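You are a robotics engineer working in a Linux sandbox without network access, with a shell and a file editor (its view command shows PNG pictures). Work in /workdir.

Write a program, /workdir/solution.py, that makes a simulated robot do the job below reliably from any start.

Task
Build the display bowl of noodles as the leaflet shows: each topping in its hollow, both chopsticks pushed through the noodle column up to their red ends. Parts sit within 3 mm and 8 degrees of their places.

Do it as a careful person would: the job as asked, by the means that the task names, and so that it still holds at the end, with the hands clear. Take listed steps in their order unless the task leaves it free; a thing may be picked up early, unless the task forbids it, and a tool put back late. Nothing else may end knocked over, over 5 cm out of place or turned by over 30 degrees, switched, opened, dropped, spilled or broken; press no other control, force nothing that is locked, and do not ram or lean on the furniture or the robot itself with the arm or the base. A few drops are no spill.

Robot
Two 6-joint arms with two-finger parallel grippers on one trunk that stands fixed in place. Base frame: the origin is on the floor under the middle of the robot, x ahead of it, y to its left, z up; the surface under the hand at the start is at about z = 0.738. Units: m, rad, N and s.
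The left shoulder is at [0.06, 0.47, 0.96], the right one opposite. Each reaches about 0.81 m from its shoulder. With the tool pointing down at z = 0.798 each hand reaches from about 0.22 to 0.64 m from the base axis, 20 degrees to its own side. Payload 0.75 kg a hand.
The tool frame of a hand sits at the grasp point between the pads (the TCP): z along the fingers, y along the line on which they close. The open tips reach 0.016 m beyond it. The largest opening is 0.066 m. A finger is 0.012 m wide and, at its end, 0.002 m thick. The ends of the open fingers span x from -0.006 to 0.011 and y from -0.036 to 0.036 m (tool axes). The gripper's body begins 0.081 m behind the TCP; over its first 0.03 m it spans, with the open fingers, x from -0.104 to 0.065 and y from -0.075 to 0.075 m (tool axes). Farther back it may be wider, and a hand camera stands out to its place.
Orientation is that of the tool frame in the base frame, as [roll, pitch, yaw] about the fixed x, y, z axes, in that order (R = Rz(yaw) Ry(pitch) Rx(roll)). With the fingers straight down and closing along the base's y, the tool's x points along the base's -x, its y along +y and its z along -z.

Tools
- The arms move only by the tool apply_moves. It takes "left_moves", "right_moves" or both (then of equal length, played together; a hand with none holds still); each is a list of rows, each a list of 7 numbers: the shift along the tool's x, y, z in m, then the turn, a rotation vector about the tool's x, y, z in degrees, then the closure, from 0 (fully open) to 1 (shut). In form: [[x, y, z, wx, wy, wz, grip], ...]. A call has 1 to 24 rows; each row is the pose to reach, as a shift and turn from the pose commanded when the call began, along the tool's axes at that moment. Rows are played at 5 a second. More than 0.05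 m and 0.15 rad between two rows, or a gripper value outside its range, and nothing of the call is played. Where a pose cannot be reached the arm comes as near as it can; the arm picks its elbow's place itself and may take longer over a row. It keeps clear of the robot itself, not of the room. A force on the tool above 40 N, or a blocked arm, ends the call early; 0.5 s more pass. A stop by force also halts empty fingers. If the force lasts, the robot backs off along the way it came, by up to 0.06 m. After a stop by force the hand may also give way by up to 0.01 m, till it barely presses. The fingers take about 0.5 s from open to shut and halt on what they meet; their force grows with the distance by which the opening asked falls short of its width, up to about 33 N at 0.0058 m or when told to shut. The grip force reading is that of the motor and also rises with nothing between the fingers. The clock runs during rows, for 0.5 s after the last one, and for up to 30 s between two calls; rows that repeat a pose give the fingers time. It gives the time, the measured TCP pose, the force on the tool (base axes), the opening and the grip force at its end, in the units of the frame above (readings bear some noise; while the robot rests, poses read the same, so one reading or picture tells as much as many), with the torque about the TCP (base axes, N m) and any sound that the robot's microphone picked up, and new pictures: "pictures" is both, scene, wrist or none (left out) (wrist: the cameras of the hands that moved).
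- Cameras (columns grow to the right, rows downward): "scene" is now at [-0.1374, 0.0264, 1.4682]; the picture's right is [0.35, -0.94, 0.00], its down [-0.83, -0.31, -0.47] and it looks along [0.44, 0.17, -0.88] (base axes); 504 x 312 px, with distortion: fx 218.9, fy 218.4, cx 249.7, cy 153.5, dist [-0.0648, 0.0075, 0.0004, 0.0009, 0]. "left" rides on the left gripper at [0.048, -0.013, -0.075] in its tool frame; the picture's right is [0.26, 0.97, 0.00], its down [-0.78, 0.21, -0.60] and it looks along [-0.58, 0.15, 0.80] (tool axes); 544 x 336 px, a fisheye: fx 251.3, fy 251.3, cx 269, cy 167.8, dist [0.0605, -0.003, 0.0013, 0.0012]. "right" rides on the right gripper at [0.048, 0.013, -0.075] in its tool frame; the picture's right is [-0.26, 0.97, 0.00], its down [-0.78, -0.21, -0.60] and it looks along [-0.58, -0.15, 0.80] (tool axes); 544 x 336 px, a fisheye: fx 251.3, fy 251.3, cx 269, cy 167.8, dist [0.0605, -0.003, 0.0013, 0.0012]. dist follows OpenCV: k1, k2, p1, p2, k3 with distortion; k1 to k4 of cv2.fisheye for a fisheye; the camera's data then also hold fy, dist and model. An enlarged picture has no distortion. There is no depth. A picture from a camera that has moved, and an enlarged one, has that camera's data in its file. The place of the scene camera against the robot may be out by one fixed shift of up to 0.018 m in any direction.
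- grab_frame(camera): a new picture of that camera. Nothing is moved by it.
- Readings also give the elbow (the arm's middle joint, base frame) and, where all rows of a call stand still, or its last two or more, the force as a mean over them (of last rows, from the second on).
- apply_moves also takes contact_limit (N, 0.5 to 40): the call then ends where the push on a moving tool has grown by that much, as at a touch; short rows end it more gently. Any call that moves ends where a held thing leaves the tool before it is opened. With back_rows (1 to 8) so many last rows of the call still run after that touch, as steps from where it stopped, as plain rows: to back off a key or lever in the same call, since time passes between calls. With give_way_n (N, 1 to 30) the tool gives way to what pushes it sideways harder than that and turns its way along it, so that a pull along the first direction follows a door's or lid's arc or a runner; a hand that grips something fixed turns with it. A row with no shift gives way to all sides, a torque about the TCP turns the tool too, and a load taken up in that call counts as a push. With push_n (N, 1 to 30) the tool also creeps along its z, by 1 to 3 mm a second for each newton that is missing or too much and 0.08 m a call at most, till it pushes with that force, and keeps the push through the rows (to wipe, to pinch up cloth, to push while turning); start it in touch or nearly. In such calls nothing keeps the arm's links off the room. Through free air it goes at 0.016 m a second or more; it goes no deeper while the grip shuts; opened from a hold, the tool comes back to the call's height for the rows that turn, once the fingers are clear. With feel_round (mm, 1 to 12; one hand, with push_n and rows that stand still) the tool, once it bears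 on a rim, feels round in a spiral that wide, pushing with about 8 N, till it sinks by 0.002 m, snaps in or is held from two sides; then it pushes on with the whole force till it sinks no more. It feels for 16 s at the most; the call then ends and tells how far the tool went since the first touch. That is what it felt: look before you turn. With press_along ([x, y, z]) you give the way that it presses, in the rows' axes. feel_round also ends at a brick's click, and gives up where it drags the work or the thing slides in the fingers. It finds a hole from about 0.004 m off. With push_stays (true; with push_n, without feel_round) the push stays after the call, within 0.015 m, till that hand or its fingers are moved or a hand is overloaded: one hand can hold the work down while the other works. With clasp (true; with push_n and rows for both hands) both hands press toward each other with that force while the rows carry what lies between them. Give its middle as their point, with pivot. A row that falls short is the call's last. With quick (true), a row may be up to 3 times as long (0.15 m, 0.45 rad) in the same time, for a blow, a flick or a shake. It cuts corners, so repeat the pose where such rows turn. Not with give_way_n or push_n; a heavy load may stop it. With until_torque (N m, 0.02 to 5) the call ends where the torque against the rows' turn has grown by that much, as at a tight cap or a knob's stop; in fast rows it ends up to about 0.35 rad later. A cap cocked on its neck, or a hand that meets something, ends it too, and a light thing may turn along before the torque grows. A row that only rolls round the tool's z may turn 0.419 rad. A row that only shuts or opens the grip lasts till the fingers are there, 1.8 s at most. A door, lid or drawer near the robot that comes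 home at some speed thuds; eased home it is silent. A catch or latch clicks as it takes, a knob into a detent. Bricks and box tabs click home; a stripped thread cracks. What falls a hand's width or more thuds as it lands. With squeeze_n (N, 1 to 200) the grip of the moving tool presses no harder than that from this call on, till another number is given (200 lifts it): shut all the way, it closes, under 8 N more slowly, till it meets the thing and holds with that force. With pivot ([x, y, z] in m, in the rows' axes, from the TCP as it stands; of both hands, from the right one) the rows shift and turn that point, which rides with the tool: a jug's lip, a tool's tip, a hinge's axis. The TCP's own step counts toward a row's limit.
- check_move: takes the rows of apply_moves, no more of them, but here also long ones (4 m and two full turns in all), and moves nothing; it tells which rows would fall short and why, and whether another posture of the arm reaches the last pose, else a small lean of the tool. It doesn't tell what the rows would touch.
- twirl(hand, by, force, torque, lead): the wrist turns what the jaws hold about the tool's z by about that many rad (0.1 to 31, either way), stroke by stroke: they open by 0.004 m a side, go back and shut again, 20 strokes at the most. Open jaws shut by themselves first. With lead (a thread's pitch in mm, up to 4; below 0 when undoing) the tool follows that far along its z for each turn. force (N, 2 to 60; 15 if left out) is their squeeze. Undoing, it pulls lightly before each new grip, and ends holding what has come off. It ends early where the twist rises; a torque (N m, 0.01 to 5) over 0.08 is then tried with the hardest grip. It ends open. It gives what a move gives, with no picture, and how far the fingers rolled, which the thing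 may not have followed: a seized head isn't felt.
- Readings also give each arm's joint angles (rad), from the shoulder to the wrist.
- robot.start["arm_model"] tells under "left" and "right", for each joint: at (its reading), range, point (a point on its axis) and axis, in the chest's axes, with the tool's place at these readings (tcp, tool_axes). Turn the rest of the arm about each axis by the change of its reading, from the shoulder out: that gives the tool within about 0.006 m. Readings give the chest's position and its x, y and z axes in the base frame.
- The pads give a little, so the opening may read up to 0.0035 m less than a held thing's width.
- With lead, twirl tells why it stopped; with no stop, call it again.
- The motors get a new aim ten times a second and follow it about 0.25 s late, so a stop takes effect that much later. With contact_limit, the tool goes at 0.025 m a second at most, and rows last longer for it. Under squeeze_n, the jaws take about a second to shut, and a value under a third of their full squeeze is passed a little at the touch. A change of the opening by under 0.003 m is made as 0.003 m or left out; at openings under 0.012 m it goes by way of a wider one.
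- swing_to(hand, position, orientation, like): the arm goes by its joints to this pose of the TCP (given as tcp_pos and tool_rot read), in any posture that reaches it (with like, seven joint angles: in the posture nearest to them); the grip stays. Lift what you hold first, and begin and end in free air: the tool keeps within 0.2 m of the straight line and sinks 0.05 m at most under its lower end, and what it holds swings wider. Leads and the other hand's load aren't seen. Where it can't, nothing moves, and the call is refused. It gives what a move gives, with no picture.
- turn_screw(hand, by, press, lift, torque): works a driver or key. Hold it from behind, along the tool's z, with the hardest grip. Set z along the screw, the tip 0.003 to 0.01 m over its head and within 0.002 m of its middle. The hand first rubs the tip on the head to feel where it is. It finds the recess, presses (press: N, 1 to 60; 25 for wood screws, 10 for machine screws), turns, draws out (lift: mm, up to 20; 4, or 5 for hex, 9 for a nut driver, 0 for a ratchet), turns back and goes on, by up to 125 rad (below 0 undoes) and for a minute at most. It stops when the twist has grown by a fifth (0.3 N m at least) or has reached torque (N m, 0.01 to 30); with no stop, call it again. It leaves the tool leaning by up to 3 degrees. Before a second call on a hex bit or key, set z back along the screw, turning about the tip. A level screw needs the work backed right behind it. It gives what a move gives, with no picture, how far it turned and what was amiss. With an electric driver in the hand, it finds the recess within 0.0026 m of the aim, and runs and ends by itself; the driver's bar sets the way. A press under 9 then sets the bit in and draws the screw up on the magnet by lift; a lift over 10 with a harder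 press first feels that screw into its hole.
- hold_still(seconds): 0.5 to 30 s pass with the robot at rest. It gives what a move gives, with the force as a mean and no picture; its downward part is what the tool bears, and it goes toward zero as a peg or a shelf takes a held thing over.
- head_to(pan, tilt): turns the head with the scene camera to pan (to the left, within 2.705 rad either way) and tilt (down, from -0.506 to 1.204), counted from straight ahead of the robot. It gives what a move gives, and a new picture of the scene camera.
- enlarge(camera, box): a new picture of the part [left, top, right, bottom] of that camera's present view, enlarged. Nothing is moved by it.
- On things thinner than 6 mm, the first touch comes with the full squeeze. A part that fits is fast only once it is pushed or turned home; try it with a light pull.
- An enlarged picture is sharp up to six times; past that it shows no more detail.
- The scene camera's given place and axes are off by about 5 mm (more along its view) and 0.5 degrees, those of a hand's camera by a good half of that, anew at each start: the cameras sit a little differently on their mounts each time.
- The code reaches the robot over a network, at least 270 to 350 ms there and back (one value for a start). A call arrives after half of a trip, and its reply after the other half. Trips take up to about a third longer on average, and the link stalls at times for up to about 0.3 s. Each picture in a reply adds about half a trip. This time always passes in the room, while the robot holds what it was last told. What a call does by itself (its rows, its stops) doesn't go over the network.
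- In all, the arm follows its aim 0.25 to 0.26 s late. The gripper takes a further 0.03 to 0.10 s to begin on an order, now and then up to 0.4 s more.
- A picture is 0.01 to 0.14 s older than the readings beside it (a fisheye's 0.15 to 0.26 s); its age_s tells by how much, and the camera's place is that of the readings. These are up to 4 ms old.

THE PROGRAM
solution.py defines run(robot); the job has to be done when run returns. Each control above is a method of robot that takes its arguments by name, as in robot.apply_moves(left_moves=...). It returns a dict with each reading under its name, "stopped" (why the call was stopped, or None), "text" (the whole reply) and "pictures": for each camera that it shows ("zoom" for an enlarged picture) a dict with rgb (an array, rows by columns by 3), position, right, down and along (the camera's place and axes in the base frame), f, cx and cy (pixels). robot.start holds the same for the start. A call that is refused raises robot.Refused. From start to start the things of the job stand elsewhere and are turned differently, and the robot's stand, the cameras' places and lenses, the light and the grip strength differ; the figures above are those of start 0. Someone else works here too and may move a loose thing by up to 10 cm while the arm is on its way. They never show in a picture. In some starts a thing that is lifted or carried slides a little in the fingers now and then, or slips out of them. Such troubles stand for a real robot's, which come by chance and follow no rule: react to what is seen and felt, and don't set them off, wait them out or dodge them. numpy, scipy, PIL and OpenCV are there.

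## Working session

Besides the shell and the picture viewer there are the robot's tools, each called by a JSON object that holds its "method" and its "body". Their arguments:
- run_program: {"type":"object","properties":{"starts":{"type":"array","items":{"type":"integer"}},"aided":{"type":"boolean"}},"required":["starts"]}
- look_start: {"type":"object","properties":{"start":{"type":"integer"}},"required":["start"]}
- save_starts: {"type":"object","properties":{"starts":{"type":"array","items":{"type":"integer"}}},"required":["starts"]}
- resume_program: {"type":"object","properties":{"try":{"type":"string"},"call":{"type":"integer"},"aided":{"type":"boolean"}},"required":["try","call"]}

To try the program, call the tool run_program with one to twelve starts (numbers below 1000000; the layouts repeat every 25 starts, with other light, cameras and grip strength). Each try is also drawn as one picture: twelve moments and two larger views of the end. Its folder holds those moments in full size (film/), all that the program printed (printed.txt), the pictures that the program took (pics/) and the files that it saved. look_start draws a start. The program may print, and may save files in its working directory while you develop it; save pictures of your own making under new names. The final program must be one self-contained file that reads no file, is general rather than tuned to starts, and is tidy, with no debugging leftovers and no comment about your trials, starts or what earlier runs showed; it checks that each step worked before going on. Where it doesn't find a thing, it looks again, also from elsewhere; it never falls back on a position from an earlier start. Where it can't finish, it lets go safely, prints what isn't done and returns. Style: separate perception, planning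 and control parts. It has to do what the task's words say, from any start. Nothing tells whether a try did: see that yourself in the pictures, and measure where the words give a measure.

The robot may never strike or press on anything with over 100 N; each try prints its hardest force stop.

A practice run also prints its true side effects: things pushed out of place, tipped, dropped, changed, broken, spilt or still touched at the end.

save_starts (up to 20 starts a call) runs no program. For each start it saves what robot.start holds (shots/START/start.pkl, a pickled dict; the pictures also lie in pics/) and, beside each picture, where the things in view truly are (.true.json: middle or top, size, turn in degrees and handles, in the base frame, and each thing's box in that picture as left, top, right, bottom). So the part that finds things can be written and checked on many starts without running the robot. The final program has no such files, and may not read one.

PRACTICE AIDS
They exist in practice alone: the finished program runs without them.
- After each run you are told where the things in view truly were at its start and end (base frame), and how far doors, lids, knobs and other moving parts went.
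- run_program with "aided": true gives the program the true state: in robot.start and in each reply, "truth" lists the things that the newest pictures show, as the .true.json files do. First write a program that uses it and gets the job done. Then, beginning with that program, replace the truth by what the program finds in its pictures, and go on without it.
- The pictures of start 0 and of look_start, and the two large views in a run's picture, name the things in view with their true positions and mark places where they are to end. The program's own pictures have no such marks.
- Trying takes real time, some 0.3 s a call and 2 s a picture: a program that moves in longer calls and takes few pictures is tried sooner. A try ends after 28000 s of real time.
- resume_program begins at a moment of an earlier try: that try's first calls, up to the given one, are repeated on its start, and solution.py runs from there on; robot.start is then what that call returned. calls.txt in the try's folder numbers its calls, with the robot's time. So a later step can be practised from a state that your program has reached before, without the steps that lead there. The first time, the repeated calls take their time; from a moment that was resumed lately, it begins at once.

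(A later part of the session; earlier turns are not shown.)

```bash
cd /workdir && cat src/36_table.py src/38_eyes.py
```

```text
# ======================================================================================
# Perception: the table and what lies on it
# ======================================================================================

def disc(radius):
    return cv2.getStructuringElement(cv2.MORPH_ELLIPSE, (2 * radius + 1, 2 * radius + 1))


def regions(mask, least):
    """The connected parts of a mask that have at least so many pixels."""
    _, labels, stats, _ = cv2.connectedComponentsWithStats(mask.astype(np.uint8), connectivity=4)
    return [labels == label for label in np.flatnonzero(stats[1:, cv2.CC_STAT_AREA] >= least) + 1]


def tone_of(colours):
    """Colours as red against green, green against blue, and lightness, all on a log scale."""
    red, green, blue = np.moveaxis(np.log(colours + 10), -1, 0)
    return np.stack([red - green, green - blue, (red + green) / 2], -1)


class TableMap:
    """A view laid flat on the table, a millimetre to the pixel, and where it shows bare table."""
    CORNER = np.array([0.16, -0.72])
    SIZE = (700, 1440)

    def __init__(self, view, height, surely_table, solids=()):
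        self.view, self.height = view, height
        self.points = self.place(np.stack(np.meshgrid(*map(np.arange, self.SIZE)), -1))
        coarse = self.points[::4, ::4]
        pixels = view.project(self.points)
        self.picture = view.colours(pixels, 0.6, True)
        self.valid = (view.framed(pixels) & (self.picture.max(-1) > 2)
                      & (cv2.resize(view.blocked(coarse, 4 * MM).astype(np.float32), self.SIZE) == 0))
        light = np.log(cv2.GaussianBlur(self.picture, (0, 0), 1.0) + 20)
        slope = np.sqrt(sum((cv2.Sobel(light, -1, *way) ** 2).sum(-1) for way in ((1, 0), (0, 1)))) / 8
        tint = light - light.mean(-1, keepdims=True)
        sample = self.valid & (inside_by(surely_table, self.points) > 0) & ~self.shadow(solids, 5)
        if sample.sum() < 3000:
            raise Trouble('the table is not in view')
        plain = self.valid & (slope < 0.012 + 3 * np.median(slope[sample]))
        plain &= light[..., 1] > np.median(light[sample & plain, 1]) - 0.45
        plain &= length(tint - np.median(tint[sample & plain], 0)) < 0.07
        plain = cv2.morphologyEx(plain.astype(np.uint8), cv2.MORPH_OPEN, disc(3))
        self.bare = np.any([np.zeros_like(sample)] + [each for each in regions(plain, 2000)
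                                                      if (each & sample).sum() > 1000], 0)
        weight = self.bare[::4, ::4, None].astype(np.float32)
        total = cv2.GaussianBlur(np.dstack([self.picture[::4, ::4] * weight, weight]), (0, 0), 14)
        total += 1e-4 * total.mean((0, 1)) + 1e-12
        self.ground = cv2.resize(total[..., :3] / total[..., 3:], self.SIZE)
        self.tone = tone_of(np.median(self.picture[self.bare], 0)) * [1, 1, 0]

    def place(self, cells):
        flat = self.CORNER + np.asarray(cells) * MM
        return np.concatenate([flat, np.full(flat.shape[:-1] + (1,), self.height)], -1)

    def cells(self, points):
        """The cells at which the view shows points that lie above the table."""
        eye = self.view.eye
        flat = eye + (points - eye) * ((self.height - eye[2]) / np.minimum(points[..., 2] - eye[2], -MM))[..., None]
        return np.clip(np.round((flat[..., :2] - self.CORNER) / MM), -4000, 4000).astype(np.int32)

    def shadow(self, solids, margin=0):
        """Where the view shows solids."""
        mask = np.zeros(self.valid.shape, np.uint8)
        for solid, pose in solids:
            outline = cv2.convexHull(self.cells(moved(pose, solid.corners)))
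            cv2.fillConvexPoly(mask, outline, 1)
            if margin:
                cv2.polylines(mask, [outline], True, 1, 2 * margin)
        return mask > 0

    def shows_gone(self, thing):
        """Whether bare table shows where a thing is thought to be."""
        shadow = self.shadow(thing.solids)
        return self.bare[shadow].sum() > 0.3 * shadow.sum()

    def outline(self, mask):
        """The convex outline of a mask, on the table."""
        corners = cv2.approxPolyDP(cv2.convexHull(cv2.findNonZero(mask.astype(np.uint8))), 2.0, True)
        return self.place(corners[:, 0])[:, :2]


TONES = {
    FISH: (0.09, 0.0, 0.1), BAMBOO: (0.28, 0.58, 0.08), EGG: (0.1, 0.28, 0.1), PORK: (0.15, 0.15, -0.06),
    CORN: (0.27, 1.4, 0.04), ONION: (-0.33, 0.65, -0.28), MUSHROOM: (0.17, 0.14, -0.52), BUTTER: (0.06, 0.3, 0.26),
    SEAWEED: (0.0, 0.26, -1.1), COLUMN: (0.16, 0.72, 0.05), CHOPSTICK: (1.1, 0.35, -0.5),
    RACK: (0.17, 0.27, 0.07), REST: (0.23, 0.32, 0.05)}
FLAT_AXES = np.eye(3)[:2]
ON_TABLE = np.array([10 * MM, 10 * MM, 1 * MM, 0.3 * DEG, 0.3 * DEG, 20 * DEG])


def tone_likeness(kind, tones):
    wanted = np.array(TONES[kind])
    off = (tones - wanted) / (np.array([0.1, 0.11, 0.22]) + np.array([0.2, 0.35, 0.1]) * length(wanted))
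    return np.exp(-0.5 * (off ** 2).sum(-1))


def standing_poses(kind, height, step):
    """The poses in which a kind may stand, at the table's origin, with its rim moved by a step."""
    count = max(2, round(2 * np.pi / kind.looks * kind.radius / step))
    return [flat_pose(0, 0, height + kind.rest, k * 2 * np.pi / kind.looks / count) for k in range(count)]


class Finder:
    """Finds things on the table: by their colour and outline first, and then by their edges."""

    def __init__(self, chart, scene, from_near):
        self.chart, self.scene = chart, scene
        self.mistaken = [] if from_near else scene.mistaken
        board = [thing for thing in scene.loose if thing.kind is LEAFLET]
        self.shown = chart.valid & ~chart.shadow(scene.solids(scene.loose), 1)
        self.behind = chart.shadow([each for thing in board for each in thing.solids], 3)
        self.behind |= inside_by(scene.top, chart.points) < -40 * MM * from_near
        self.colours = np.maximum(chart.picture / chart.ground, 0)
        tone = tone_of(150 * self.colours) - tone_of(np.full(3, 150))
        shade = (length(tone[..., :2]) < 0.06) & (tone[..., 2] > -0.7) & (tone[..., 2] < 0.03)
        self.filled = cv2.morphologyEx((~chart.bare & ~shade).astype(np.uint8), cv2.MORPH_CLOSE, disc(2)) > 0
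        self.filled &= self.shown
        for thing in scene.loose:
            if thing not in board:
                self.account_for(thing)

    def account_for(self, thing):
        """Masks a known thing, but not the places in a holder where a missing part may be."""
        shadow = self.chart.shadow(thing.solids, 1)
        held, slots = HOLDERS.get(thing.kind, (None, []))
        if held and self.scene.missing(held) > 0:
            shadow &= ~self.chart.shadow([each for slot in slots for each in Thing(held, thing.pose @ slot).solids], 3)
        self.shown &= ~shadow
        self.filled &= self.shown

    def cells(self, points, shifts):
        cells = self.chart.cells(points + shifts[:, None])
        return np.clip(cells, 0, np.array(self.chart.SIZE) - 1) @ [1, self.chart.SIZE[0]]

    def look_at(self, kind, pose, shifts):
        """The mean tone of a kind at many shifts, and the shares of it that are filled and shown."""
        cells = self.cells(moved(pose, kind.shape.filling), shifts)
        shown = self.shown.ravel()[cells]
        count = np.maximum(shown.sum(1), 1)
        mean = np.einsum('sn,snk->sk', shown.astype(np.float32), self.colours.reshape(-1, 3)[cells]) / count[:, None]
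        tone = tone_of(150 * mean) - tone_of(np.full(3, 150)) + self.scene.tone
        return tone, self.filled.ravel()[cells].sum(1) / count, shown.mean(1)

    def likeness(self, kind, pose, shifts):
        """How well a kind's colour and outline suit the picture at many shifts."""
        tone, filled, shown = self.look_at(kind, pose, shifts)
        around = moved(pose, kind.shape.middle + at_height(ring(kind.shape.radius + 7 * MM), 0))
        crowded = self.filled.ravel()[self.cells(around, shifts)].mean(1) * (kind in TOPPINGS)
        return tone_likeness(kind, tone) * filled ** 3 * np.clip(2.5 * shown - 0.9, 0, 1) * (1 - 0.9 * crowded)

    def candidates(self, kind, count):
        """The best fits, with their scores, near the spots that look most like a kind."""
        stride = int(np.clip(np.ptp(kind.outline, axis=0).min() / 6, 3, 8))
        chosen = (self.filled & ~self.behind)[::stride, ::stride]
        spots = self.chart.points[::stride, ::stride][chosen]
        if not len(spots):
            return []
        eye = self.chart.view.eye
        poses = standing_poses(kind, self.scene.table, 9 * MM + kind.radius / 20)
        middles = [moved(pose, kind.shape.filling.mean(0) * [1, 1, 0.6]) for pose in poses]
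        shifts = [eye + (spots - eye) * (eye[2] - at[2]) / (eye[2] - self.scene.table) - at for at in middles]
        scores = np.array([self.likeness(kind, *each) for each in zip(poses, shifts)])
        found = []
        while len(found) < count and scores.max() > 0.1:
            best, spot = np.unravel_index(scores.argmax(), scores.shape)
            near = length(spots - spots[spot]) < np.clip(1.2 * kind.radius, 20 * MM, 40 * MM)
            likely = np.flatnonzero(scores[:, near].max(1) > 0.45 * scores[best, spot])
            starts = [shifted(poses[k], np.average(shifts[k][near], 0, scores[k, near] ** 8)) for k in likely]
            found.append(self.refined(kind, starts))
            covered = self.chart.shadow(found[-1][1].solids, 6)[::stride, ::stride][chosen]
            scores[:, near | covered] = 0
        return found

    def hinted(self, kind):
        """Fits where a holder has to stand for what it holds, or the other way round."""
        poses = []
        for (holder, (held, slots)), thing in itertools.product(HOLDERS.items(), self.scene.loose):
            if (kind, thing.kind) in ((holder, held), (held, holder)):
                poses += [thing.pose @ (slot if kind is held else inverse(slot)) for slot in slots]
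        return [self.refined(kind, [pose]) for pose in poses]

    def refined(self, kind, starts):
        view, shape = self.chart.view, kind.shape
        hidden = self.scene.screen(Thing(kind, starts[0]), 30 * MM)
        if kind not in TOPPINGS:
            turns = [flat_pose(0, 0, 0, k * (3.3 * MM / kind.radius + 0.017)) for k in (-1, 0, 1)]
            starts = [start @ pose_of(shape.middle) @ each @ pose_of(-shape.middle) for start in starts for each in turns]
        shifts = shift_grid(6 * MM + 0.25 * min(shape.radius, 50 * MM), 1.5 * MM, FLAT_AXES)
        fit = search_edges([view], shape, starts, shifts, 1.2 * MM, ON_TABLE, hidden, 2 if kind in TOPPINGS else 3)
        own = [(solid, fit.pose) for solid in shape.solids]
        around = self.chart.shadow(own, 7) & ~self.chart.shadow(own, 3) & self.shown
        clear = 1 - self.filled[around].sum() / (around.sum() + 1) * (kind in TOPPINGS)
        score = fit.support * self.likeness(kind, fit.pose, np.zeros((1, 3)))[0] ** 0.2 * (0.6 + 0.4 * clear)
        thing = Thing(kind, fit.pose)
        return score * all(length(each.middle - thing.middle) > 10 * MM for each in self.mistaken if each.kind is kind), thing

    def find(self):
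        """Adds the missing things to the scene: the tall and the large first, and the surest first."""
        holders, standing = (RACK, REST), (COLUMN, SEAWEED, CHOPSTICK)
        for kinds, least in ((standing, 0.5), (holders, 0.45), (TOPPINGS, 0.55), (KINDS, 0.45), (KINDS + holders, 0.36)):
            found = [each for kind in kinds if self.scene.missing(kind) > 0
                     for each in self.candidates(kind, self.scene.missing(kind) + 4)]
            found += [(1.3 * score, thing) for kind in kinds if self.scene.missing(kind) > 0
                      for score, thing in self.hinted(kind)]
            for score, thing in sorted(found, key=lambda pair: -pair[0]):
                shadow = self.chart.shadow(thing.solids)
                if score > least and self.scene.missing(thing.kind) > 0 and self.filled[shadow].mean() > 0.3:
                    self.scene.loose.append(thing)
                    self.account_for(thing)


def update_scene(scene, chart, from_near=False):
    """Strikes the things that a chart shows to be gone, adds those that it shows, and notes what stays unseen."""
    scene.loose = [thing for thing in scene.loose if thing.kind is LEAFLET or not chart.shows_gone(thing)]
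    Finder(chart, scene, from_near).find()
    columns, rows = np.clip(chart.cells(scene.unseen), 0, np.array(chart.SIZE) - 1).T
    unseen = cv2.dilate(chart.bare.astype(np.uint8), disc(3))[rows, columns] == 0
    unseen &= np.min([thing.distance(scene.unseen) for thing in scene.loose], 0) > 12 * MM
    scene.unseen = scene.unseen[unseen & (length(scene.unseen[:, :2] - scene.bowl[:2, 3]) > BOWL_RADIUS - 15 * MM)]




# ======================================================================================
# Perception: taking pictures with the head and with the hands
# ======================================================================================

def box_around(whole, points, aspect, least):
    """The box of a given aspect, within a view, that shows points."""
    pixels = whole.project(points)
    low, high = pixels.min(0), pixels.max(0)
    width = min(max(high[0] - low[0], (high[1] - low[1]) * aspect, least), whole.size[0], whole.size[1] * aspect)
    size = np.array([width, width / aspect]).astype(int)
    corner = np.clip((low + high - size) / 2, 0, whole.size - size).astype(int)
    return [*corner.tolist(), *(corner + size).tolist()]


def bounds(shape, pose, margin):
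    return moved(pose, box_corners(shape.corners.min(0) - margin, shape.corners.max(0) + margin))


def across_sight(view, point):
    """Two axes across the line of sight to a point."""
    first = unit(np.cross(point - view.eye, view.pose[:3, 1]))
    return np.array([first, unit(np.cross(point - view.eye, first))])


def fingertips(opening, signs=(1, -1)):
    return Shape([finger(sign, opening, FINGER_SECTIONS[:2]) for sign in signs])


def fit_fingertips(view, opening):
    """Where a view in the tool frame shows the fingertips; the support is that of the worse one."""
    def root(pose):
        return lambda _, points: moved(inverse(pose), points)[:, 2] < -11 * MM

    starts = [pose_of(unit(PAD - view.eye) * deeper * MM) for deeper in range(-14, 15, 2)]
    shifts = shift_grid(10 * MM, 0.7 * MM, across_sight(view, PAD))
    start = max(starts, key=lambda pose: edge_scores(view, fingertips(opening), pose, shifts, 0.6 * MM, root(pose)).max())
    leeway = np.r_[np.full(3, 3 * MM), np.full(3, 0.3 * DEG)]
    pose = search_edges([view], fingertips(opening), [start], shifts, 0.6 * MM, leeway, root(start)).pose
    return Fit(pose, min(agreement(view, fingertips(opening, [sign]), pose, root(pose)) for sign in (1, -1)))


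def find_seated(views, seat, home, hidden):
    """The fit of a part within the play of its seat."""
    rocking = seat.rocking
    tilts = shift_grid(rocking, rocking / 3, FLAT_AXES) if rocking > 1 * DEG else np.zeros((1, 3))
    starts = [home @ pose_of(rotation=turn(tilt)) for tilt in tilts]
    leeway = np.r_[np.full(3, 0.5 * MM), rocking / 2, rocking / 2, 2 * DEG]
    return search_edges(views, seat.kind.shape, starts, shift_grid(1 * MM, 0.5 * MM, FLAT_AXES), 0.5 * MM, leeway, hidden)


def shows_seated(view, scene, seat):
    """Whether a view shows a part where it was seated."""
    thing = Thing(seat.kind, scene.bowl @ scene.seated[seat])
    others = replace(scene, seated={each: pose for each, pose in scene.seated.items() if each is not seat})
    return find_seated([view], seat, thing.pose, others.screen(thing)).support > 0.45


def find_column(view, scene, things=()):
    """The pose of the column, which leans in its socket when it is pushed."""
    def fit(tilts):
        leeway = np.r_[np.full(3, 0.5 * MM), np.full(3, 1 * DEG)]
        return search_edges([view], COLUMN.shape, [home @ leaning(COLUMN, tilt) for tilt in tilts],
                            shift_grid(0.5 * MM, 0.5 * MM, FLAT_AXES), 0.6 * MM, leeway, hidden)

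    home = scene.bowl @ SOCKET.home
    others = [thing for thing in scene.in_bowl() + list(things) if thing.kind is not COLUMN]
    solids = [(BOWL_SOLIDS[0], scene.bowl)] + [each for thing in others for each in thing.solids]
    hidden = in_the_way(solids, home[:3, 3], COLUMN.height)
    tilts = shift_grid(6 * DEG, 0.5 * DEG, FLAT_AXES)
    sideways = np.abs(tilts[:, 0]) > 2.2 * DEG
    best = fit(tilts[~sideways]).unless(fit(tilts[sideways]))
    if best.support < 0.4:
        raise Trouble('the noodle column does not stand in its socket')
    return best.pose


def find_threaded(view, scene, home):
    """The fit of a chopstick that lies in the column with its red end drooping, at its home or short of it."""
    hole, fits = pose_of((-18 * MM, 0, 0)), []
    leeway = np.r_[3 * MM, 0.5 * MM, 0.5 * MM, 1 * DEG, 0.2 * DEG, 1 * DEG]
    hidden = scene.screen(Thing(CHOPSTICK, home), 60 * MM)
    for yaw in np.arange(-3, 3.1, 0.75) * DEG:
        start = home @ hole @ pose_of(rotation=turn([0, 1.6 * DEG, yaw])) @ inverse(hole)
        shifts = np.outer(np.arange(-2, 50, 0.5) * MM, start[:3, 0])
        fits.append(search_edges([view], CHOPSTICK.shape, [start], shifts, 0.6 * MM, leeway, hidden))
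    return max(fits, key=lambda fit: fit.support)


def find_askew(views, thing, hidden):
    """The fit of a thing that may lie tilted and a little off, from two views or more."""
    shape, middle = thing.kind.shape, pose_of(thing.kind.shape.middle)
    step = min(3 * MM / shape.radius, 8 * DEG)
    starts = [thing.pose @ middle @ pose_of(rotation=turn(tilt)) @ inverse(middle) for tilt in shift_grid(2 * step, step, FLAT_AXES)]
    leeway = np.r_[np.full(3, 5 * MM), np.full(3, 5 * DEG)]
    return search_edges(views, shape, starts, shift_grid(7 * MM, 1 * MM, np.eye(3)), 0.8 * MM, leeway, hidden, pivot=middle)


class Head:
    """Looks over the table with the head camera, which stays where it is first turned."""
    ASPECT = 126 / 78
    BOWL_LEEWAY = np.r_[50 * MM, 50 * MM, 0.5 * MM, 0.1 * DEG, 0.1 * DEG, 10 * DEG]

    def __init__(self, robot):
        self.robot, self.lens = robot, robot.start['pictures']['scene']
        self.pose = None
        self.noodles = None

    def whole(self):
        return View(self.robot.grab_frame(camera='scene')['pictures']['scene'], self.pose)

    def enlarged(self, box):
        return self.robot.enlarge(camera='scene', box=box)['pictures']['zoom']

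    def look(self, points, solids=()):
        """An enlarged view of points, past the solids of a hand."""
        box = box_around(View(self.lens, self.pose), points, self.ASPECT, 60)
        blockers = [Hull(moved(inverse(self.pose) @ pose, solid.corners)) for solid, pose in solids]
        return View(self.enlarged(box), self.pose, blockers)

    def first_look(self):
        """Finds the empty bowl, levels the camera by it and maps its surface; gives the scene."""
        for pan, tilt in ((0.0, 0.85), (0.0, 0.95), (0.2, 0.8), (-0.2, 0.8)):
            self.robot.head_to(pan=pan, tilt=tilt)
            self.robot.hold_still(seconds=0.5)
            whole = self.whole()
            rough = spot_empty_bowl(whole, 0.81).pose
            halves = [rough[:3, 3] + at_height(rectangle(0.16, 0.26) + [x, 0], 0) for x in (-0.05, 0.05)]
            views = [View(self.enlarged(box_around(whole, half, self.ASPECT, 60)), whole.pose) for half in halves]
            fit = fit_empty_bowl(views, rough)
            if fit.support > 0.3:
                break
        else:
            raise Trouble('the bowl is not to be seen')
        self.noodles = Noodles(views, fit.pose)
        bowl = flat_pose(*fit.pose[:3, 3], yaw_of(fit.pose))
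        self.pose = bowl @ inverse(fit.pose) @ whole.pose
        return Scene(bowl[2, 3] - SURFACE_HEIGHT, bowl)

    def table_view(self, whole, table):
        """A sharp view of all the table within the arms' reach."""
        tiles = []
        for near, far, side, high in ((0.17, 0.46, 0.66, 0.02), (0.42, 0.78, 0.62, 0.13)):
            pixels = whole.project(box_corners((near, -side, table), (far, side, table + high)))
            low, high = np.maximum(pixels.min(0), 0), np.minimum(pixels.max(0), whole.size)
            height = max(78, high[1] - low[1] - 10)
            width = height * self.ASPECT
            top = np.clip((low[1] + high[1] - height) / 2, 0, whole.size[1] - height)
            for left in np.linspace(low[0], high[0] - width, int(np.ceil((high[0] - low[0] - 8) / (width - 8)))):
                tiles.append(self.enlarged([int(left), int(top), int(left + width), int(top + height)]))
        return mosaic(whole, tiles)

    def track_bowl(self, view, scene, guess, reach, things=()):
        """Notes where a view shows the bowl, past some things; tells whether it does."""
        fit = self.noodles.locate(view, guess, self.BOWL_LEEWAY, reach, replace(scene, bowl=guess).cover(view, things))
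        if fit.support >= 25:
            scene.move_bowl(fit.pose)
        return fit.support >= 25

    def find_bowl(self, scene, whole=None):
        """Finds the bowl again, by its rim and then by its noodles."""
        whole = whole or self.whole()
        for reach in (0.0, 0.16):
            near = scene.bowl
            if reach:
                near = search_edges([whole], RIM, [near], shift_grid(reach, 4 * MM, FLAT_AXES), 3 * MM, self.BOWL_LEEWAY).pose
            view = self.look(moved(near, at_height(ring(BOWL_RADIUS + 15 * MM), 0)))
            if (self.track_bowl(view, scene, near, 8 * MM)
                    or self.track_bowl(view, scene, self.noodles.spot(view, near, 50 * MM).pose, 8 * MM)):
                return view
        raise Trouble('the bowl is not to be seen')

    def survey(self, scene):
        """Brings the scene up to date with all that the head can see."""
        whole = self.whole()
        if scene.top is not None:
            self.find_bowl(scene, whole)
        chart = TableMap(self.table_view(whole, scene.table), scene.table, rectangle(0.3, 0.7) + [0.47, scene.bowl[1, 3]])
        if scene.top is None:
            scene.top, scene.tone = chart.outline(chart.bare), chart.tone
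            poses = [flat_pose(0.78, scene.bowl[1, 3], scene.table, yaw * DEG) for yaw in range(-20, 21, 4)]
            leeway = np.r_[20 * MM, 20 * MM, 1 * MM, 0.1 * DEG, 0.1 * DEG, 6 * DEG]
            board = search_edges([whole], LEAFLET.shape, poses, shift_grid(0.24, 8 * MM, FLAT_AXES), 5 * MM, leeway)
            scene.loose.append(Thing(LEAFLET, board.pose))
        spots = chart.points[::10, ::10].reshape(-1, 3)
        in_reach = np.min([length((spots - SHOULDER[side])[:, :2]) for side in SIDES], 0) < 0.75
        scene.unseen = spots[in_reach & (inside_by(scene.top, spots) > -30 * MM)]
        update_scene(scene, chart)


class HandEye:
    """Looks at things with a hand's camera."""

    def __init__(self, robot, arm):
        self.robot, self.arm = robot, arm
        self.lens = robot.start['pictures'][arm.side]

    def look(self, points, least=70):
        """An enlarged view of points."""
        model = self.arm.model
        pose = model.camera(self.arm.joints)
        picture = self.robot.enlarge(camera=self.arm.side, box=box_around(View(self.lens, pose), points, 1.0, least))
        back = inverse(model.mount)
        blockers = [Hull(moved(back, hull.corners)) for hull in fingers(self.arm.opening)]
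        return View(picture['pictures']['zoom'], pose, blockers)

    def find_fingers(self):
        """Corrects the camera's place on the hand by where it shows the fingertips."""
        model, opening = self.arm.model, self.arm.opening
        view = self.look(bounds(fingertips(opening), self.arm.tool, 9 * MM))
        view.pose, view.blockers = model.mount, []
        fit = fit_fingertips(view, opening)
        if fit.support > 0.65:
            model.mount = inverse(fit.pose) @ model.mount
        return fit.support > 0.65

    def sighting(self, view, seen, known, error):
        return Sighting(self.arm.side, self.arm.joints, inverse(view.pose) @ seen, known, np.array(error))

    def find_bowl(self, view, noodles, scene, reach, held=(), level=False):
        """The bowl's pose by its noodles, or None; once the arm is known, so are the bowl's height and level."""
        leeway = np.r_[np.full(3, reach), np.full(3, 1 * DEG + 1.5 * reach)]
        if level:
            leeway[2:5] = 0.8 * MM, 0.3 * DEG, 0.3 * DEG
        fit = noodles.locate(view, scene.bowl, leeway, reach, scene.cover(view, held))
        return fit if fit.support >= 14 else None

    def find_standing(self, view, thing, scene, reach):
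        """The fit of a thing that stands within a reach of where it is thought to be."""
        kind, shape = thing.kind, thing.kind.shape
        hidden = scene.screen(thing, reach)
        leeway = np.r_[reach, reach, 4 * MM, 0.7 * DEG, 0.7 * DEG, 15 * DEG]
        step = 2.5 * MM / kind.radius
        turns = [thing.pose @ pose_of(shape.middle) @ flat_pose(0, 0, 0, k * step) @ pose_of(-shape.middle) for k in (-1, 0, 1)]
        starts = [shifted(pose, unit(thing.middle - view.eye) * deeper) for pose in turns for deeper in (-6 * MM, 0, 6 * MM)]
        across = across_sight(view, thing.middle)
        fit = search_edges([view], shape, starts, shift_grid(reach, 1 * MM, across), 0.8 * MM, leeway, hidden)
        if kind in TOPPINGS:
            yaws = np.arange(0, 2 * np.pi / kind.looks, 1.2 * MM / kind.radius)
            turned = search_edges([view], shape, [fit.pose @ flat_pose(0, 0, 0, yaw) for yaw in yaws],
                                  shift_grid(1.5 * MM, 0.5 * MM, across), 0.4 * MM, leeway, hidden)
            fit = max(fit, turned, key=lambda each: each.support)
        return fit

    def find_held(self, views, kind, pose, reach, hidden=None):
        """The fit of a part between the fingers, where it can shift along the pads and swivel."""
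        def fit(swivels, reach):
            starts = [pad @ pose_of(rotation=about(1, angle)) @ inverse(pad) @ pose for angle in swivels]
            leeway = np.r_[reach, 1 * MM, reach, 1 * DEG, 2 * DEG, 2 * DEG]
            shifts = shift_grid(reach, 0.7 * MM, pad[:3, [0, 2]].T)
            return search_edges(views, kind.shape, starts, shifts, 0.6 * MM, leeway, hidden, pivot=inverse(pose) @ pad)

        pad, step = self.arm.tool @ pose_of(PAD), min(2 * MM / kind.shape.radius, 4 * DEG)
        best = fit([0], reach).unless(fit(np.arange(-4, 5) * step, reach + 2 * MM))
        return best if best.support > 0.65 else best.unless(fit(np.arange(-24 * DEG, 25 * DEG, step), 12 * MM))
```

```bash
cd /workdir && cat src/40_room.py src/42_transfers.py src/44_strokes.py
```

```text
# ======================================================================================
# Planning: room to move in
# ======================================================================================

class Relief:
    """The heights of solids on a square grid, with each solid widened by a margin."""

    def __init__(self, solids, floor, middle, half, step, margin):
        self.corner, self.step = np.asarray(middle)[:2] - half, step
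        run = np.arange(int(2 * half / step) + 1) * step
        self.heights = np.full((len(run), len(run)), float(floor))
        for solid, pose in solids:
            corners = moved(pose, solid.corners)
            low = np.clip((corners.min(0)[:2] - margin - self.corner) / step, 0, len(run)).astype(int)
            high = np.clip((corners.max(0)[:2] + margin - self.corner) / step + 2, 0, len(run)).astype(int)
            if (high <= low).any():
                continue
            planes = solid.planes @ inverse(pose)
            x, y = self.corner[0] + run[low[0]:high[0], None, None], self.corner[1] + run[low[1]:high[1], None]
            room = margin * length(planes[:, :2]) - planes[:, 3] - x * planes[:, 0] - y * planes[:, 1]
            up = planes[:, 2] > -1e-6
            top = (room[..., up] / np.maximum(planes[up, 2], 1e-6)).min(-1)
            bottom = (room[..., ~up] / planes[~up, 2]).max(-1)
            window = self.heights[low[0]:high[0], low[1]:high[1]]
            np.maximum(window, np.where(top > bottom, np.minimum(top, corners[:, 2].max()), floor), out=window)

    def over(self, points):
        """How high the solids stand over points."""
        cells = np.clip((points[..., :2] - self.corner) / self.step + 0.5, 0, len(self.heights) - 1).astype(int)
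        return self.heights[cells[..., 0], cells[..., 1]] - points[..., 2]

    def lift(self, poses, points):
        """How far points that ride with each of many poses have to rise to clear the solids."""
        return self.over(points @ np.swapaxes(poses[..., :3, :3], -1, -2) + poses[..., None, :3, 3]).max(-1)


def table_relief(scene, margin, bowl=True):
    return Relief(scene.solids(bowl=bowl), scene.table, (0.4, 0.0), 0.9, 4 * MM, margin)


@lru_cache(maxsize=None)
def fingertip_points(opening_in_mm):
    return skin(fingers(opening_in_mm * MM)[::2], 3.5 * MM)


@lru_cache(maxsize=None)
def hand_points(side, opening_in_mm):
    return skin(fingers(opening_in_mm * MM)[1::2] + hand_body(side), 18 * MM)


def travel_path(model, start, goal, relief, points, gap):
    """Joint angles that take the points up, over all that is in the way, and down to a goal."""
    end = model.joints(goal)
    share = np.linspace(0, 1, 60)
    path = start + (end - start) * share[:, None]
    tools = model.tool(path)
    direct = tools[0, 2, 3] + (tools[-1, 2, 3] - tools[0, 2, 3]) * share
    lifts = np.maximum(relief.lift(tools, points) + gap, body_lift(model.side, forward(model.side, path), 20 * MM))
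    heights = np.maximum(tools[:, 2, 3] + lifts, direct)
    heights = np.minimum(np.maximum.accumulate(heights), np.maximum.accumulate(heights[::-1])[::-1])
    run = np.r_[0, np.cumsum(length(np.diff(tools[:, :2, 3], axis=0)))]
    heights = (heights - 0.8 * np.maximum(np.abs(run[:, None] - run) - 30 * MM, 0)).max(1)
    heights = np.r_[np.linspace(direct[0], heights[0], 10), heights, np.linspace(heights[-1], direct[-1], 10)]
    tools = np.concatenate([tools[[0] * 10], tools, tools[[-1] * 10]])
    tools[:, 2, 3] = heights
    return np.clip(np.unwrap(model.joints(tools), axis=0), np.minimum(JOINT_LOW, start), np.maximum(JOINT_HIGH, start))


def viewpoints(model, relief, target, gap):
    """Tool poses from which a hand's camera looks down at a target, the handiest first."""
    toward = target - SHOULDER[model.side]
    azimuth = np.arctan2(toward[1], toward[0])
    tools = []
    for aside, lean, roll, far in itertools.product((-0.9, 0, 0.9), (-0.45, -0.2, 0.05, 0.3, 0.55), np.arange(-2.7, 2.8, 0.45),
                                                    (0.19, 0.24, 0.3, 0.37, 0.45)):
        tool = tool_pose((0, 0, 0), azimuth + aside, lean, roll)
        camera = tool @ model.mount
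        if camera[2, 2] < -0.5:
            tools.append((shifted(tool, target - far * camera[:3, 2] - camera[:3, 3]), 14 * far + 4 * camera[2, 2]))
    tools, costs = map(np.array, zip(*tools))
    costs += posture_costs(model, tools)
    points = np.vstack([hand_points(model.side, 66), fingertip_points(66)[::9]])
    costs[relief.lift(tools, points) > -gap] = np.inf
    sights = target + np.linspace(0.1, 1, 12)[:, None, None] * ((tools @ model.mount)[:, :3, 3] - target)
    costs += 4 * (relief.over(sights) > 0).any(0)
    order = np.argsort(costs)[:np.isfinite(costs).sum()]
    return tools[order], costs[order]


def second_viewpoint(model, relief, tool, target):
    """A tool pose near a given one from which the hand's camera sees a target from another side."""
    way = unit((tool @ model.mount)[:3, 3] - target)
    tools = np.array([pose_of(target, turn(22 * DEG * unit(np.cross(way, side)))) @ shifted(tool, way * back - target)
                      for side in at_height(ring(1, 12), 0) for back in (0, 20 * MM, 50 * MM)])
    eyes = (tools @ model.mount)[:, :3, 3] - target
    lifts = np.maximum(relief.lift(tools, np.vstack([hand_points(model.side, 50), fingertip_points(30)[::5]])), 0)
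    costs = np.minimum(posture_costs(model, tools), 50) + 300 * lifts + 10 * length(eyes) - 3 * unit(eyes)[:, 2]
    return shifted(tools, UP * lifts[:, None])[costs.argmin()]


def varied_viewpoints(model, relief, target, count):
    """Viewpoints that differ as much as they can in each joint."""
    tools, costs = viewpoints(model, relief, target, 55 * MM)
    joints = model.joints(tools) * [2, 2, 2, 2, 2, 0.7]
    chosen = [0] if len(tools) else []
    while 0 < len(chosen) < min(count, len(tools)):
        chosen.append(np.argmax(length(joints[:, None] - joints[chosen]).min(1) - 0.4 * costs))
    return tools[chosen]
# ======================================================================================
# Planning: which hand takes a part, and how
# ======================================================================================

PITCHES = np.arange(-50, 51, 10) * DEG


@dataclass
class Hold:
    """The tool's pose in a part's frame, the part's width between the fingers, and a cost."""
    tool: np.ndarray
    width: float
    cost: float = 0.0


@dataclass
class Transfer:
    """A part's way to a goal, which is in a seat or else on the table.

    The bank is how the part rolls over as the fingers shut on it.
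    """
    side: str
    thing: Thing
    hold: Hold
    bank: np.ndarray
    opening: float
    goal: np.ndarray
    seat: Seat
    cost: float

    @property
    def grasp(self):
        return self.thing.pose @ self.bank @ self.hold.tool


def banks_of(kind):
    """The ways, with their costs, in which a thin part can give way to fingers that come at it aslant."""
    angles = np.array([0, 6, -6, 12, -12] if kind.grips == ACROSS else [0])
    grip = pose_of(UP * kind.grip_at[1])
    return np.array([grip @ pose_of(rotation=about(0, angle * DEG)) @ inverse(grip) for angle in angles]), np.abs(angles) / 2


@lru_cache(maxsize=None)
def holds_of(kind):
    holds = []
    for direction, half_turn, pitch in itertools.product(kind.grips, (0, np.pi), PITCHES):
        across = heading(direction)
        spans = kind.outline @ across[:2] * MM
        point = np.array([kind.grip_at[0], 0, kind.grip_at[1] + 4 * MM * abs(np.sin(pitch)) * (kind in TOPPINGS)])
        point += across * ((spans.min() + spans.max()) / 2 - point @ across)
        rotation = about(2, direction + half_turn - np.pi / 2) @ about(1, np.pi + pitch)
        by_its_ends = kind in (EGG, BAMBOO) and direction == 0
        holds.append(Hold(pose_of(point, rotation) @ pose_of(-PAD), np.ptp(spans), 1.5 * by_its_ends))
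    return holds


def release_opening(width):
    return max(width + 4 * MM, 13 * MM)


def posture_costs(model, tools):
    """How awkward tool poses are for an arm; infinite where it cannot take them."""
    joints = model.joints(tools)
    slack = np.minimum(joints - JOINT_LOW, JOINT_HIGH - joints)
    room = body_room(model.side, forward(model.side, joints))
    camera_down = -(tools[..., :3, :3] @ unit(PAD - model.mount[:3, 3]))[..., 2]
    costs = (np.clip(1 - slack / [0.3, 0.15, 0.5, 0.3, 0.25, 0.2], 0, 1) ** 2).sum(-1) * 3
    costs += 4 * (1 + tools[..., 2, 2]) + 3 * np.clip(0.85 - camera_down, 0, 1) + 0.3 * joints[..., 3] ** 2
    costs += np.maximum(2 - room / (10 * MM), 0) ** 2
    return np.where((slack.min(-1) > 0.02) & (room > -8 * MM), costs, np.inf)


def free_spots(scene, side, thing):
    """Two spots on the table, handy for an arm and apart from each other, with room for a part."""
    spots = np.array(list(itertools.product(np.arange(0.27, 0.62, 0.015), np.arange(-0.6, 0.61, 0.015))))
    rooms = [inside_by(scene.top, spots)] + [each.distance(spots) for each in scene.loose if each is not thing]
    rooms += [length(spots - middle) - BOWL_RADIUS - 30 * MM for middle in [scene.bowl[:2, 3], *scene.bowl_way]]
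    room = np.min(rooms, 0) - thing.kind.radius
    costs = np.clip(60 * MM - room, 0, None) / (12 * MM) + length(spots - thing.pose[:2, 3]) / 0.25
    costs += ((length(spots - SHOULDER[side][:2]) - 0.39) / 0.08) ** 2 + np.where(room < 22 * MM, np.inf, 0)
    first = costs.argmin()
    second = (costs + 100 * (length(spots - spots[first]) < 0.1)).argmin()
    return [spots[index] for index in (first, second) if np.isfinite(costs[index])]


class Planner:
    """Weighs the ways of moving parts, in the scene as it is known when the planner is made."""
    FINGER_MARGINS = (6 * MM, 3.5 * MM, 1.5 * MM)
    TIGHTNESS = np.array([0.0, 0.7, 2.5, np.inf])
    SEAT_WEIGHT = 1.5
    DETOUR = 5.0
    MISHAP = 3.0
    HIDDEN_FOOT = 2.0

    def __init__(self, scene, models):
        self.scene, self.models = scene, models
        self._reliefs = {}

    def reliefs(self, thing, middle):
        key = (thing, *np.round(middle[:2], 3))
        if key not in self._reliefs:
            solids, floor = self.scene.solids([thing]), self.scene.table
            self._reliefs[key] = [Relief(solids, floor, middle, 0.26, 4 * MM, 9 * MM)] + [
                Relief(solids, floor, middle, 0.07, 1 * MM, margin) for margin in self.FINGER_MARGINS]
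        return self._reliefs[key]

    def costs(self, side, thing, poses, openings, approach):
        """The cost of each hold of a part at each of some poses that lie at one spot."""
        model = self.models[side]
        tools = np.asarray(poses)[:, None] @ np.array([hold.tool for hold in holds_of(thing.kind)])
        costs = np.maximum(posture_costs(model, tools), 0.5 * posture_costs(model, shifted(tools, approach)))
        for tool in self.scene.mishaps:
            alike = (tools[..., :3, :3] * tool[:3, :3]).sum((-1, -2)) > 1 + 2 * np.cos(15 * DEG)
            costs += self.MISHAP * (alike & (length(tools[..., :2, 3] - tool[:2, 3]) < 25 * MM))
        if np.isinf(costs).all():
            return costs
        coarse, *fine = self.reliefs(thing, (tools[..., :3, :3] @ PAD + tools[..., :3, 3]).mean((0, 1)))
        sizes = np.broadcast_to(np.round(np.asarray(openings) / MM).astype(int), costs.shape)
        for size in np.unique(sizes):
            chosen = (sizes == size) & np.isfinite(costs)
            _, first, back = np.unique(np.round(tools[chosen], 5) + 0.0, True, True, axis=0)
            distinct = tools[chosen][first]
            touching = sum(relief.lift(distinct, fingertip_points(size)) > -1.5 * MM for relief in fine)
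            low = np.clip(coarse.lift(distinct, hand_points(side, size)) / (12 * MM) + 1.4, 0, None)
            costs[chosen] += (self.TIGHTNESS[touching] + np.where(low < 1, low, np.inf))[back.ravel()]
        return costs

    def pick_costs(self, side, thing, poses):
        """The cost of each hold of a part at each of some poses, and how far to open for it."""
        holds = holds_of(thing.kind)
        wide, narrow = ([min(hold.width + more, FULL_OPENING) for hold in holds] for more in (16 * MM, 9 * MM))
        roomy, tight = (self.costs(side, thing, poses, each, UP * thing.kind.hover) for each in (wide, narrow))
        return np.minimum(roomy, tight + 1) + [hold.cost for hold in holds], np.where(roomy < tight + 1, wide, narrow)

    def seat_costs(self, side, thing, seat):
        """The poses in which a part fills a seat, and the cost of each hold at each of them."""
        home, holds = self.scene.host_of(seat) @ seat.home, holds_of(seat.kind)
        poses = [home @ flat_pose(0, 0, 0, k * 2 * np.pi / seat.kind.turns) for k in range(seat.kind.turns)]
        approach = home[:3, :3] @ seat.way * (seat.depth + 20 * MM)
        costs = self.costs(side, thing, poses, [release_opening(hold.width) for hold in holds], approach)
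        cameras = np.array([hold.tool for hold in holds]) @ self.models[side].mount
        in_sight = (unit(seat.lead - cameras[:, :3, 3]) * cameras[:, :3, 2]).sum(1) > np.cos(31 * DEG)
        if seat.kind is CHOPSTICK:
            in_sight &= cameras[:, :3, 2] @ -seat.way > 0.85
        if seat.kind is COLUMN:
            costs += self.HIDDEN_FOOT * (inside_by(COLUMN.outline * MM, cameras[:, :3, 3]) > -15 * MM)
        return poses, self.SEAT_WEIGHT * np.where(in_sight, costs, np.inf)

    def transfers(self, thing, seats, sides=SIDES):
        """The ways of taking a part to one of some seats or, with none given, aside; the best first.

        Where no hold suits both ends, the part is put down on the way to be taken anew.
        """
        found, holds = [], holds_of(thing.kind)
        banks, bank_costs = banks_of(thing.kind)
        for side in sides:
            picks, openings = self.pick_costs(side, thing, thing.pose @ banks)
            picks += bank_costs[:, None]
            best, picks = picks.argmin(0), picks.min(0)
            if np.isinf(picks).all():
                continue
            ends = [(seat, *self.seat_costs(side, thing, seat)) for seat in seats]
            onward = np.min([costs.min(0) for _, _, costs in ends] or [np.zeros(len(holds))], 0)
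            if not seats or (picks + onward).min() > picks.min() + onward.min() + self.DETOUR:
                ends += [(None, *end) for end in self.stops(side, thing, onward)]
            for seat, poses, costs in ends:
                totals = picks + costs.min(0)
                found += [Transfer(side, thing, holds[k], banks[best[k]], openings[best[k], k], poses[costs[:, k].argmin()],
                                   seat, totals[k]) for k in np.flatnonzero(np.isfinite(totals))]
        return sorted(found, key=lambda transfer: transfer.cost)

    def ways_to(self, seat):
        """For each part that can fill a seat, its best way there."""
        return [way for thing in self.scene.loose if thing.kind is seat.kind for way in self.transfers(thing, [seat])[:1]]

    def best_transfer(self, seat):
        """The best way to fill a seat; a part that lies astray in the bowl is taken first."""
        return min(self.ways_to(seat), key=lambda way: (way.thing not in self.scene.strays(), way.cost), default=None)

    def stops(self, side, thing, onward):
        """Poses on the table, and the cost of each hold there with that of the best way onward."""
        for spot in free_spots(self.scene, side, thing) if thing.kind.stands_free else []:
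            poses = [flat_pose(*spot, self.scene.table, k * np.pi / 8) for k in range(16)]
            costs, _ = self.pick_costs(side, thing, poses)
            yield poses, costs + (costs + onward).min(1, keepdims=True) + self.DETOUR


def next_seat(scene, models):
    """The seat of the first unfinished step that would be hardest to fill last, or the lower hole of the column."""
    def hardship(seat):
        others = {each: each.home for each in seats if each is not seat}
        ways = Planner(replace(scene, seated={**scene.seated, **others}), models).ways_to(seat)
        return scene.missing(seat.kind) <= 0, len(scene.open_seats([seat.kind])) - len(ways), max([0] + [way.cost for way in ways])

    seats = next(filter(None, map(scene.open_seats, STEPS)))
    return seats[0] if len(seats) == 1 or seats[0].kind is CHOPSTICK else max(seats, key=hardship)
# ======================================================================================
# Planning: drawing the bowl by its rim to where both hands reach into it
# ======================================================================================

HANDY_SPOT = np.array([0.35, 0.03])
HANDY_YAW = -82 * DEG
RIM_GRIP = np.array([131 * MM, 0.0, 6 * MM])
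RIM_WIDTH = 8 * MM
RIM_OPENING = 26 * MM
PIVOT_BEHIND = 26 * MM


@dataclass
class Stroke:
    """The poses that the bowl passes while a hand holds it, and that hand's pose in the bowl's frame."""
    side: str
    tool: np.ndarray
    poses: np.ndarray


def in_bowls_way(scene, goal):
    """The free parts that lie in the bowl's way to a goal, or too near to it there."""
    way = np.linspace(scene.bowl[:2, 3], goal, 8)
    return [thing for thing in scene.loose if thing.kind.stands_free and thing not in scene.strays()
            and min(thing.distance(way).min() - 5 * MM, thing.distance(goal) - 40 * MM) < BOWL_RADIUS]


def bowl_goal(scene):
    """The spot nearest to the handiest one where the bowl stands safely and clear of the holders."""
    spots = HANDY_SPOT + shift_grid(0.2, 5 * MM, np.eye(2))
    room = np.min([inside_by(scene.top, spots) - 85 * MM] + [
        thing.distance(spots) - BOWL_RADIUS - 25 * MM for thing in scene.loose if not thing.kind.stands_free], 0)
    return spots[(length(spots - HANDY_SPOT) - 10 * np.minimum(room, 0)).argmin()]


def bowl_misses(poses, goal):
    """How far poses of the bowl are from a goal; under 1 is near enough."""
    yaws = np.arctan2(poses[..., 1, 0], poses[..., 0, 0])
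    return np.hypot(length(poses[..., :2, 3] - goal) / (25 * MM), wrap(yaws - HANDY_YAW) / (22 * DEG))


def stroke_poses(bowl, grips, turns, pulls):
    """The bowl's poses along strokes. Held at its rim, it follows like a cart on two wheels."""
    turned = turns[:, None] * np.linspace(0, 1, 9)
    toward = heading(yaw_of(bowl) + grips[:, None] + turned)
    rolled = np.cumsum(np.pad(toward[:, 1:] + toward[:, :-1], ((0, 0), (1, 0), (0, 0))), 1) / 16
    poses = np.tile(bowl, turned.shape + (1, 1))
    poses[..., :3, :3] = about(2, yaw_of(bowl) + turned)
    return shifted(poses, pulls[:, None, None] * rolled + PIVOT_BEHIND * (toward - toward[:, :1]))


def bowl_room(scene, spots):
    """How far the bowl at spots is from the table's edge and from touching anything."""
    rooms = [inside_by(scene.top, spots) - 60 * MM]
    for thing in scene.loose:
        height = (thing.corners[:, 2].max() - scene.table) / MM
        rooms.append(thing.distance(spots) - np.interp(height + 10, *BOWL_PROFILE.T[::-1]) * MM)
    return np.min(rooms, 0)


def next_stroke(scene, models, goal):
    """The stroke that brings the bowl nearest to a goal, or None where none brings it nearer."""
    grips, turns, pulls = np.array(list(itertools.product(
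        np.arange(0, 360, 12) * DEG, np.arange(-100, 101, 10) * DEG, np.arange(-45, 166, 15) * MM))).T
    poses = stroke_poses(scene.bowl, grips, turns, pulls)
    room = bowl_room(scene, poses[..., :2, 3])
    gains = bowl_misses(scene.bowl, goal) - bowl_misses(poses[:, -1], goal) + np.minimum(pulls, 0) / (60 * MM)
    useful = (gains > 0.5) & (room.min(1) >= np.minimum(room[:, 0], 15 * MM) - 1e-6)
    grips, poses, gains = grips[useful], poses[useful], gains[useful]
    around = np.tile(np.eye(4), (len(grips), 1, 1))
    around[:, :3, :3] = about(2, grips)
    relief, best, most = table_relief(scene, 10 * MM, bowl=False), None, -np.inf
    own = Relief([each for thing in scene.in_bowl() for each in thing.solids], scene.table, scene.bowl[:3, 3], 0.3, 2 * MM, 4 * MM)
    for side, half_turn, pitch in itertools.product(SIDES, (-0.5 * np.pi, 0.5 * np.pi), (0, -25 * DEG, 25 * DEG)):
        model = models[side]
        hold = pose_of(RIM_GRIP + UP * 3 * MM * abs(np.sin(pitch)), about(2, half_turn) @ about(1, np.pi + pitch))
        holds = around @ hold @ pose_of(-PAD)
        tools = poses[:, ::2] @ holds[:, None]
        smooth = np.abs(np.diff(model.joints(tools), axis=1)).max((1, 2), initial=0) < 1
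        merits = np.where(smooth, gains - 0.5 * posture_costs(model, tools).max(1), -np.inf)
        points = np.vstack([hand_points(side, round(RIM_OPENING / MM)), fingertip_points(round(RIM_OPENING / MM))])
        for index in np.argsort(-merits)[:200]:
            if merits[index] > most and max(relief.lift(tools[index], points).max(), own.lift(tools[index, 0], points)) < 0:
                best, most = Stroke(side, holds[index], poses[index]), merits[index]
    return best
```

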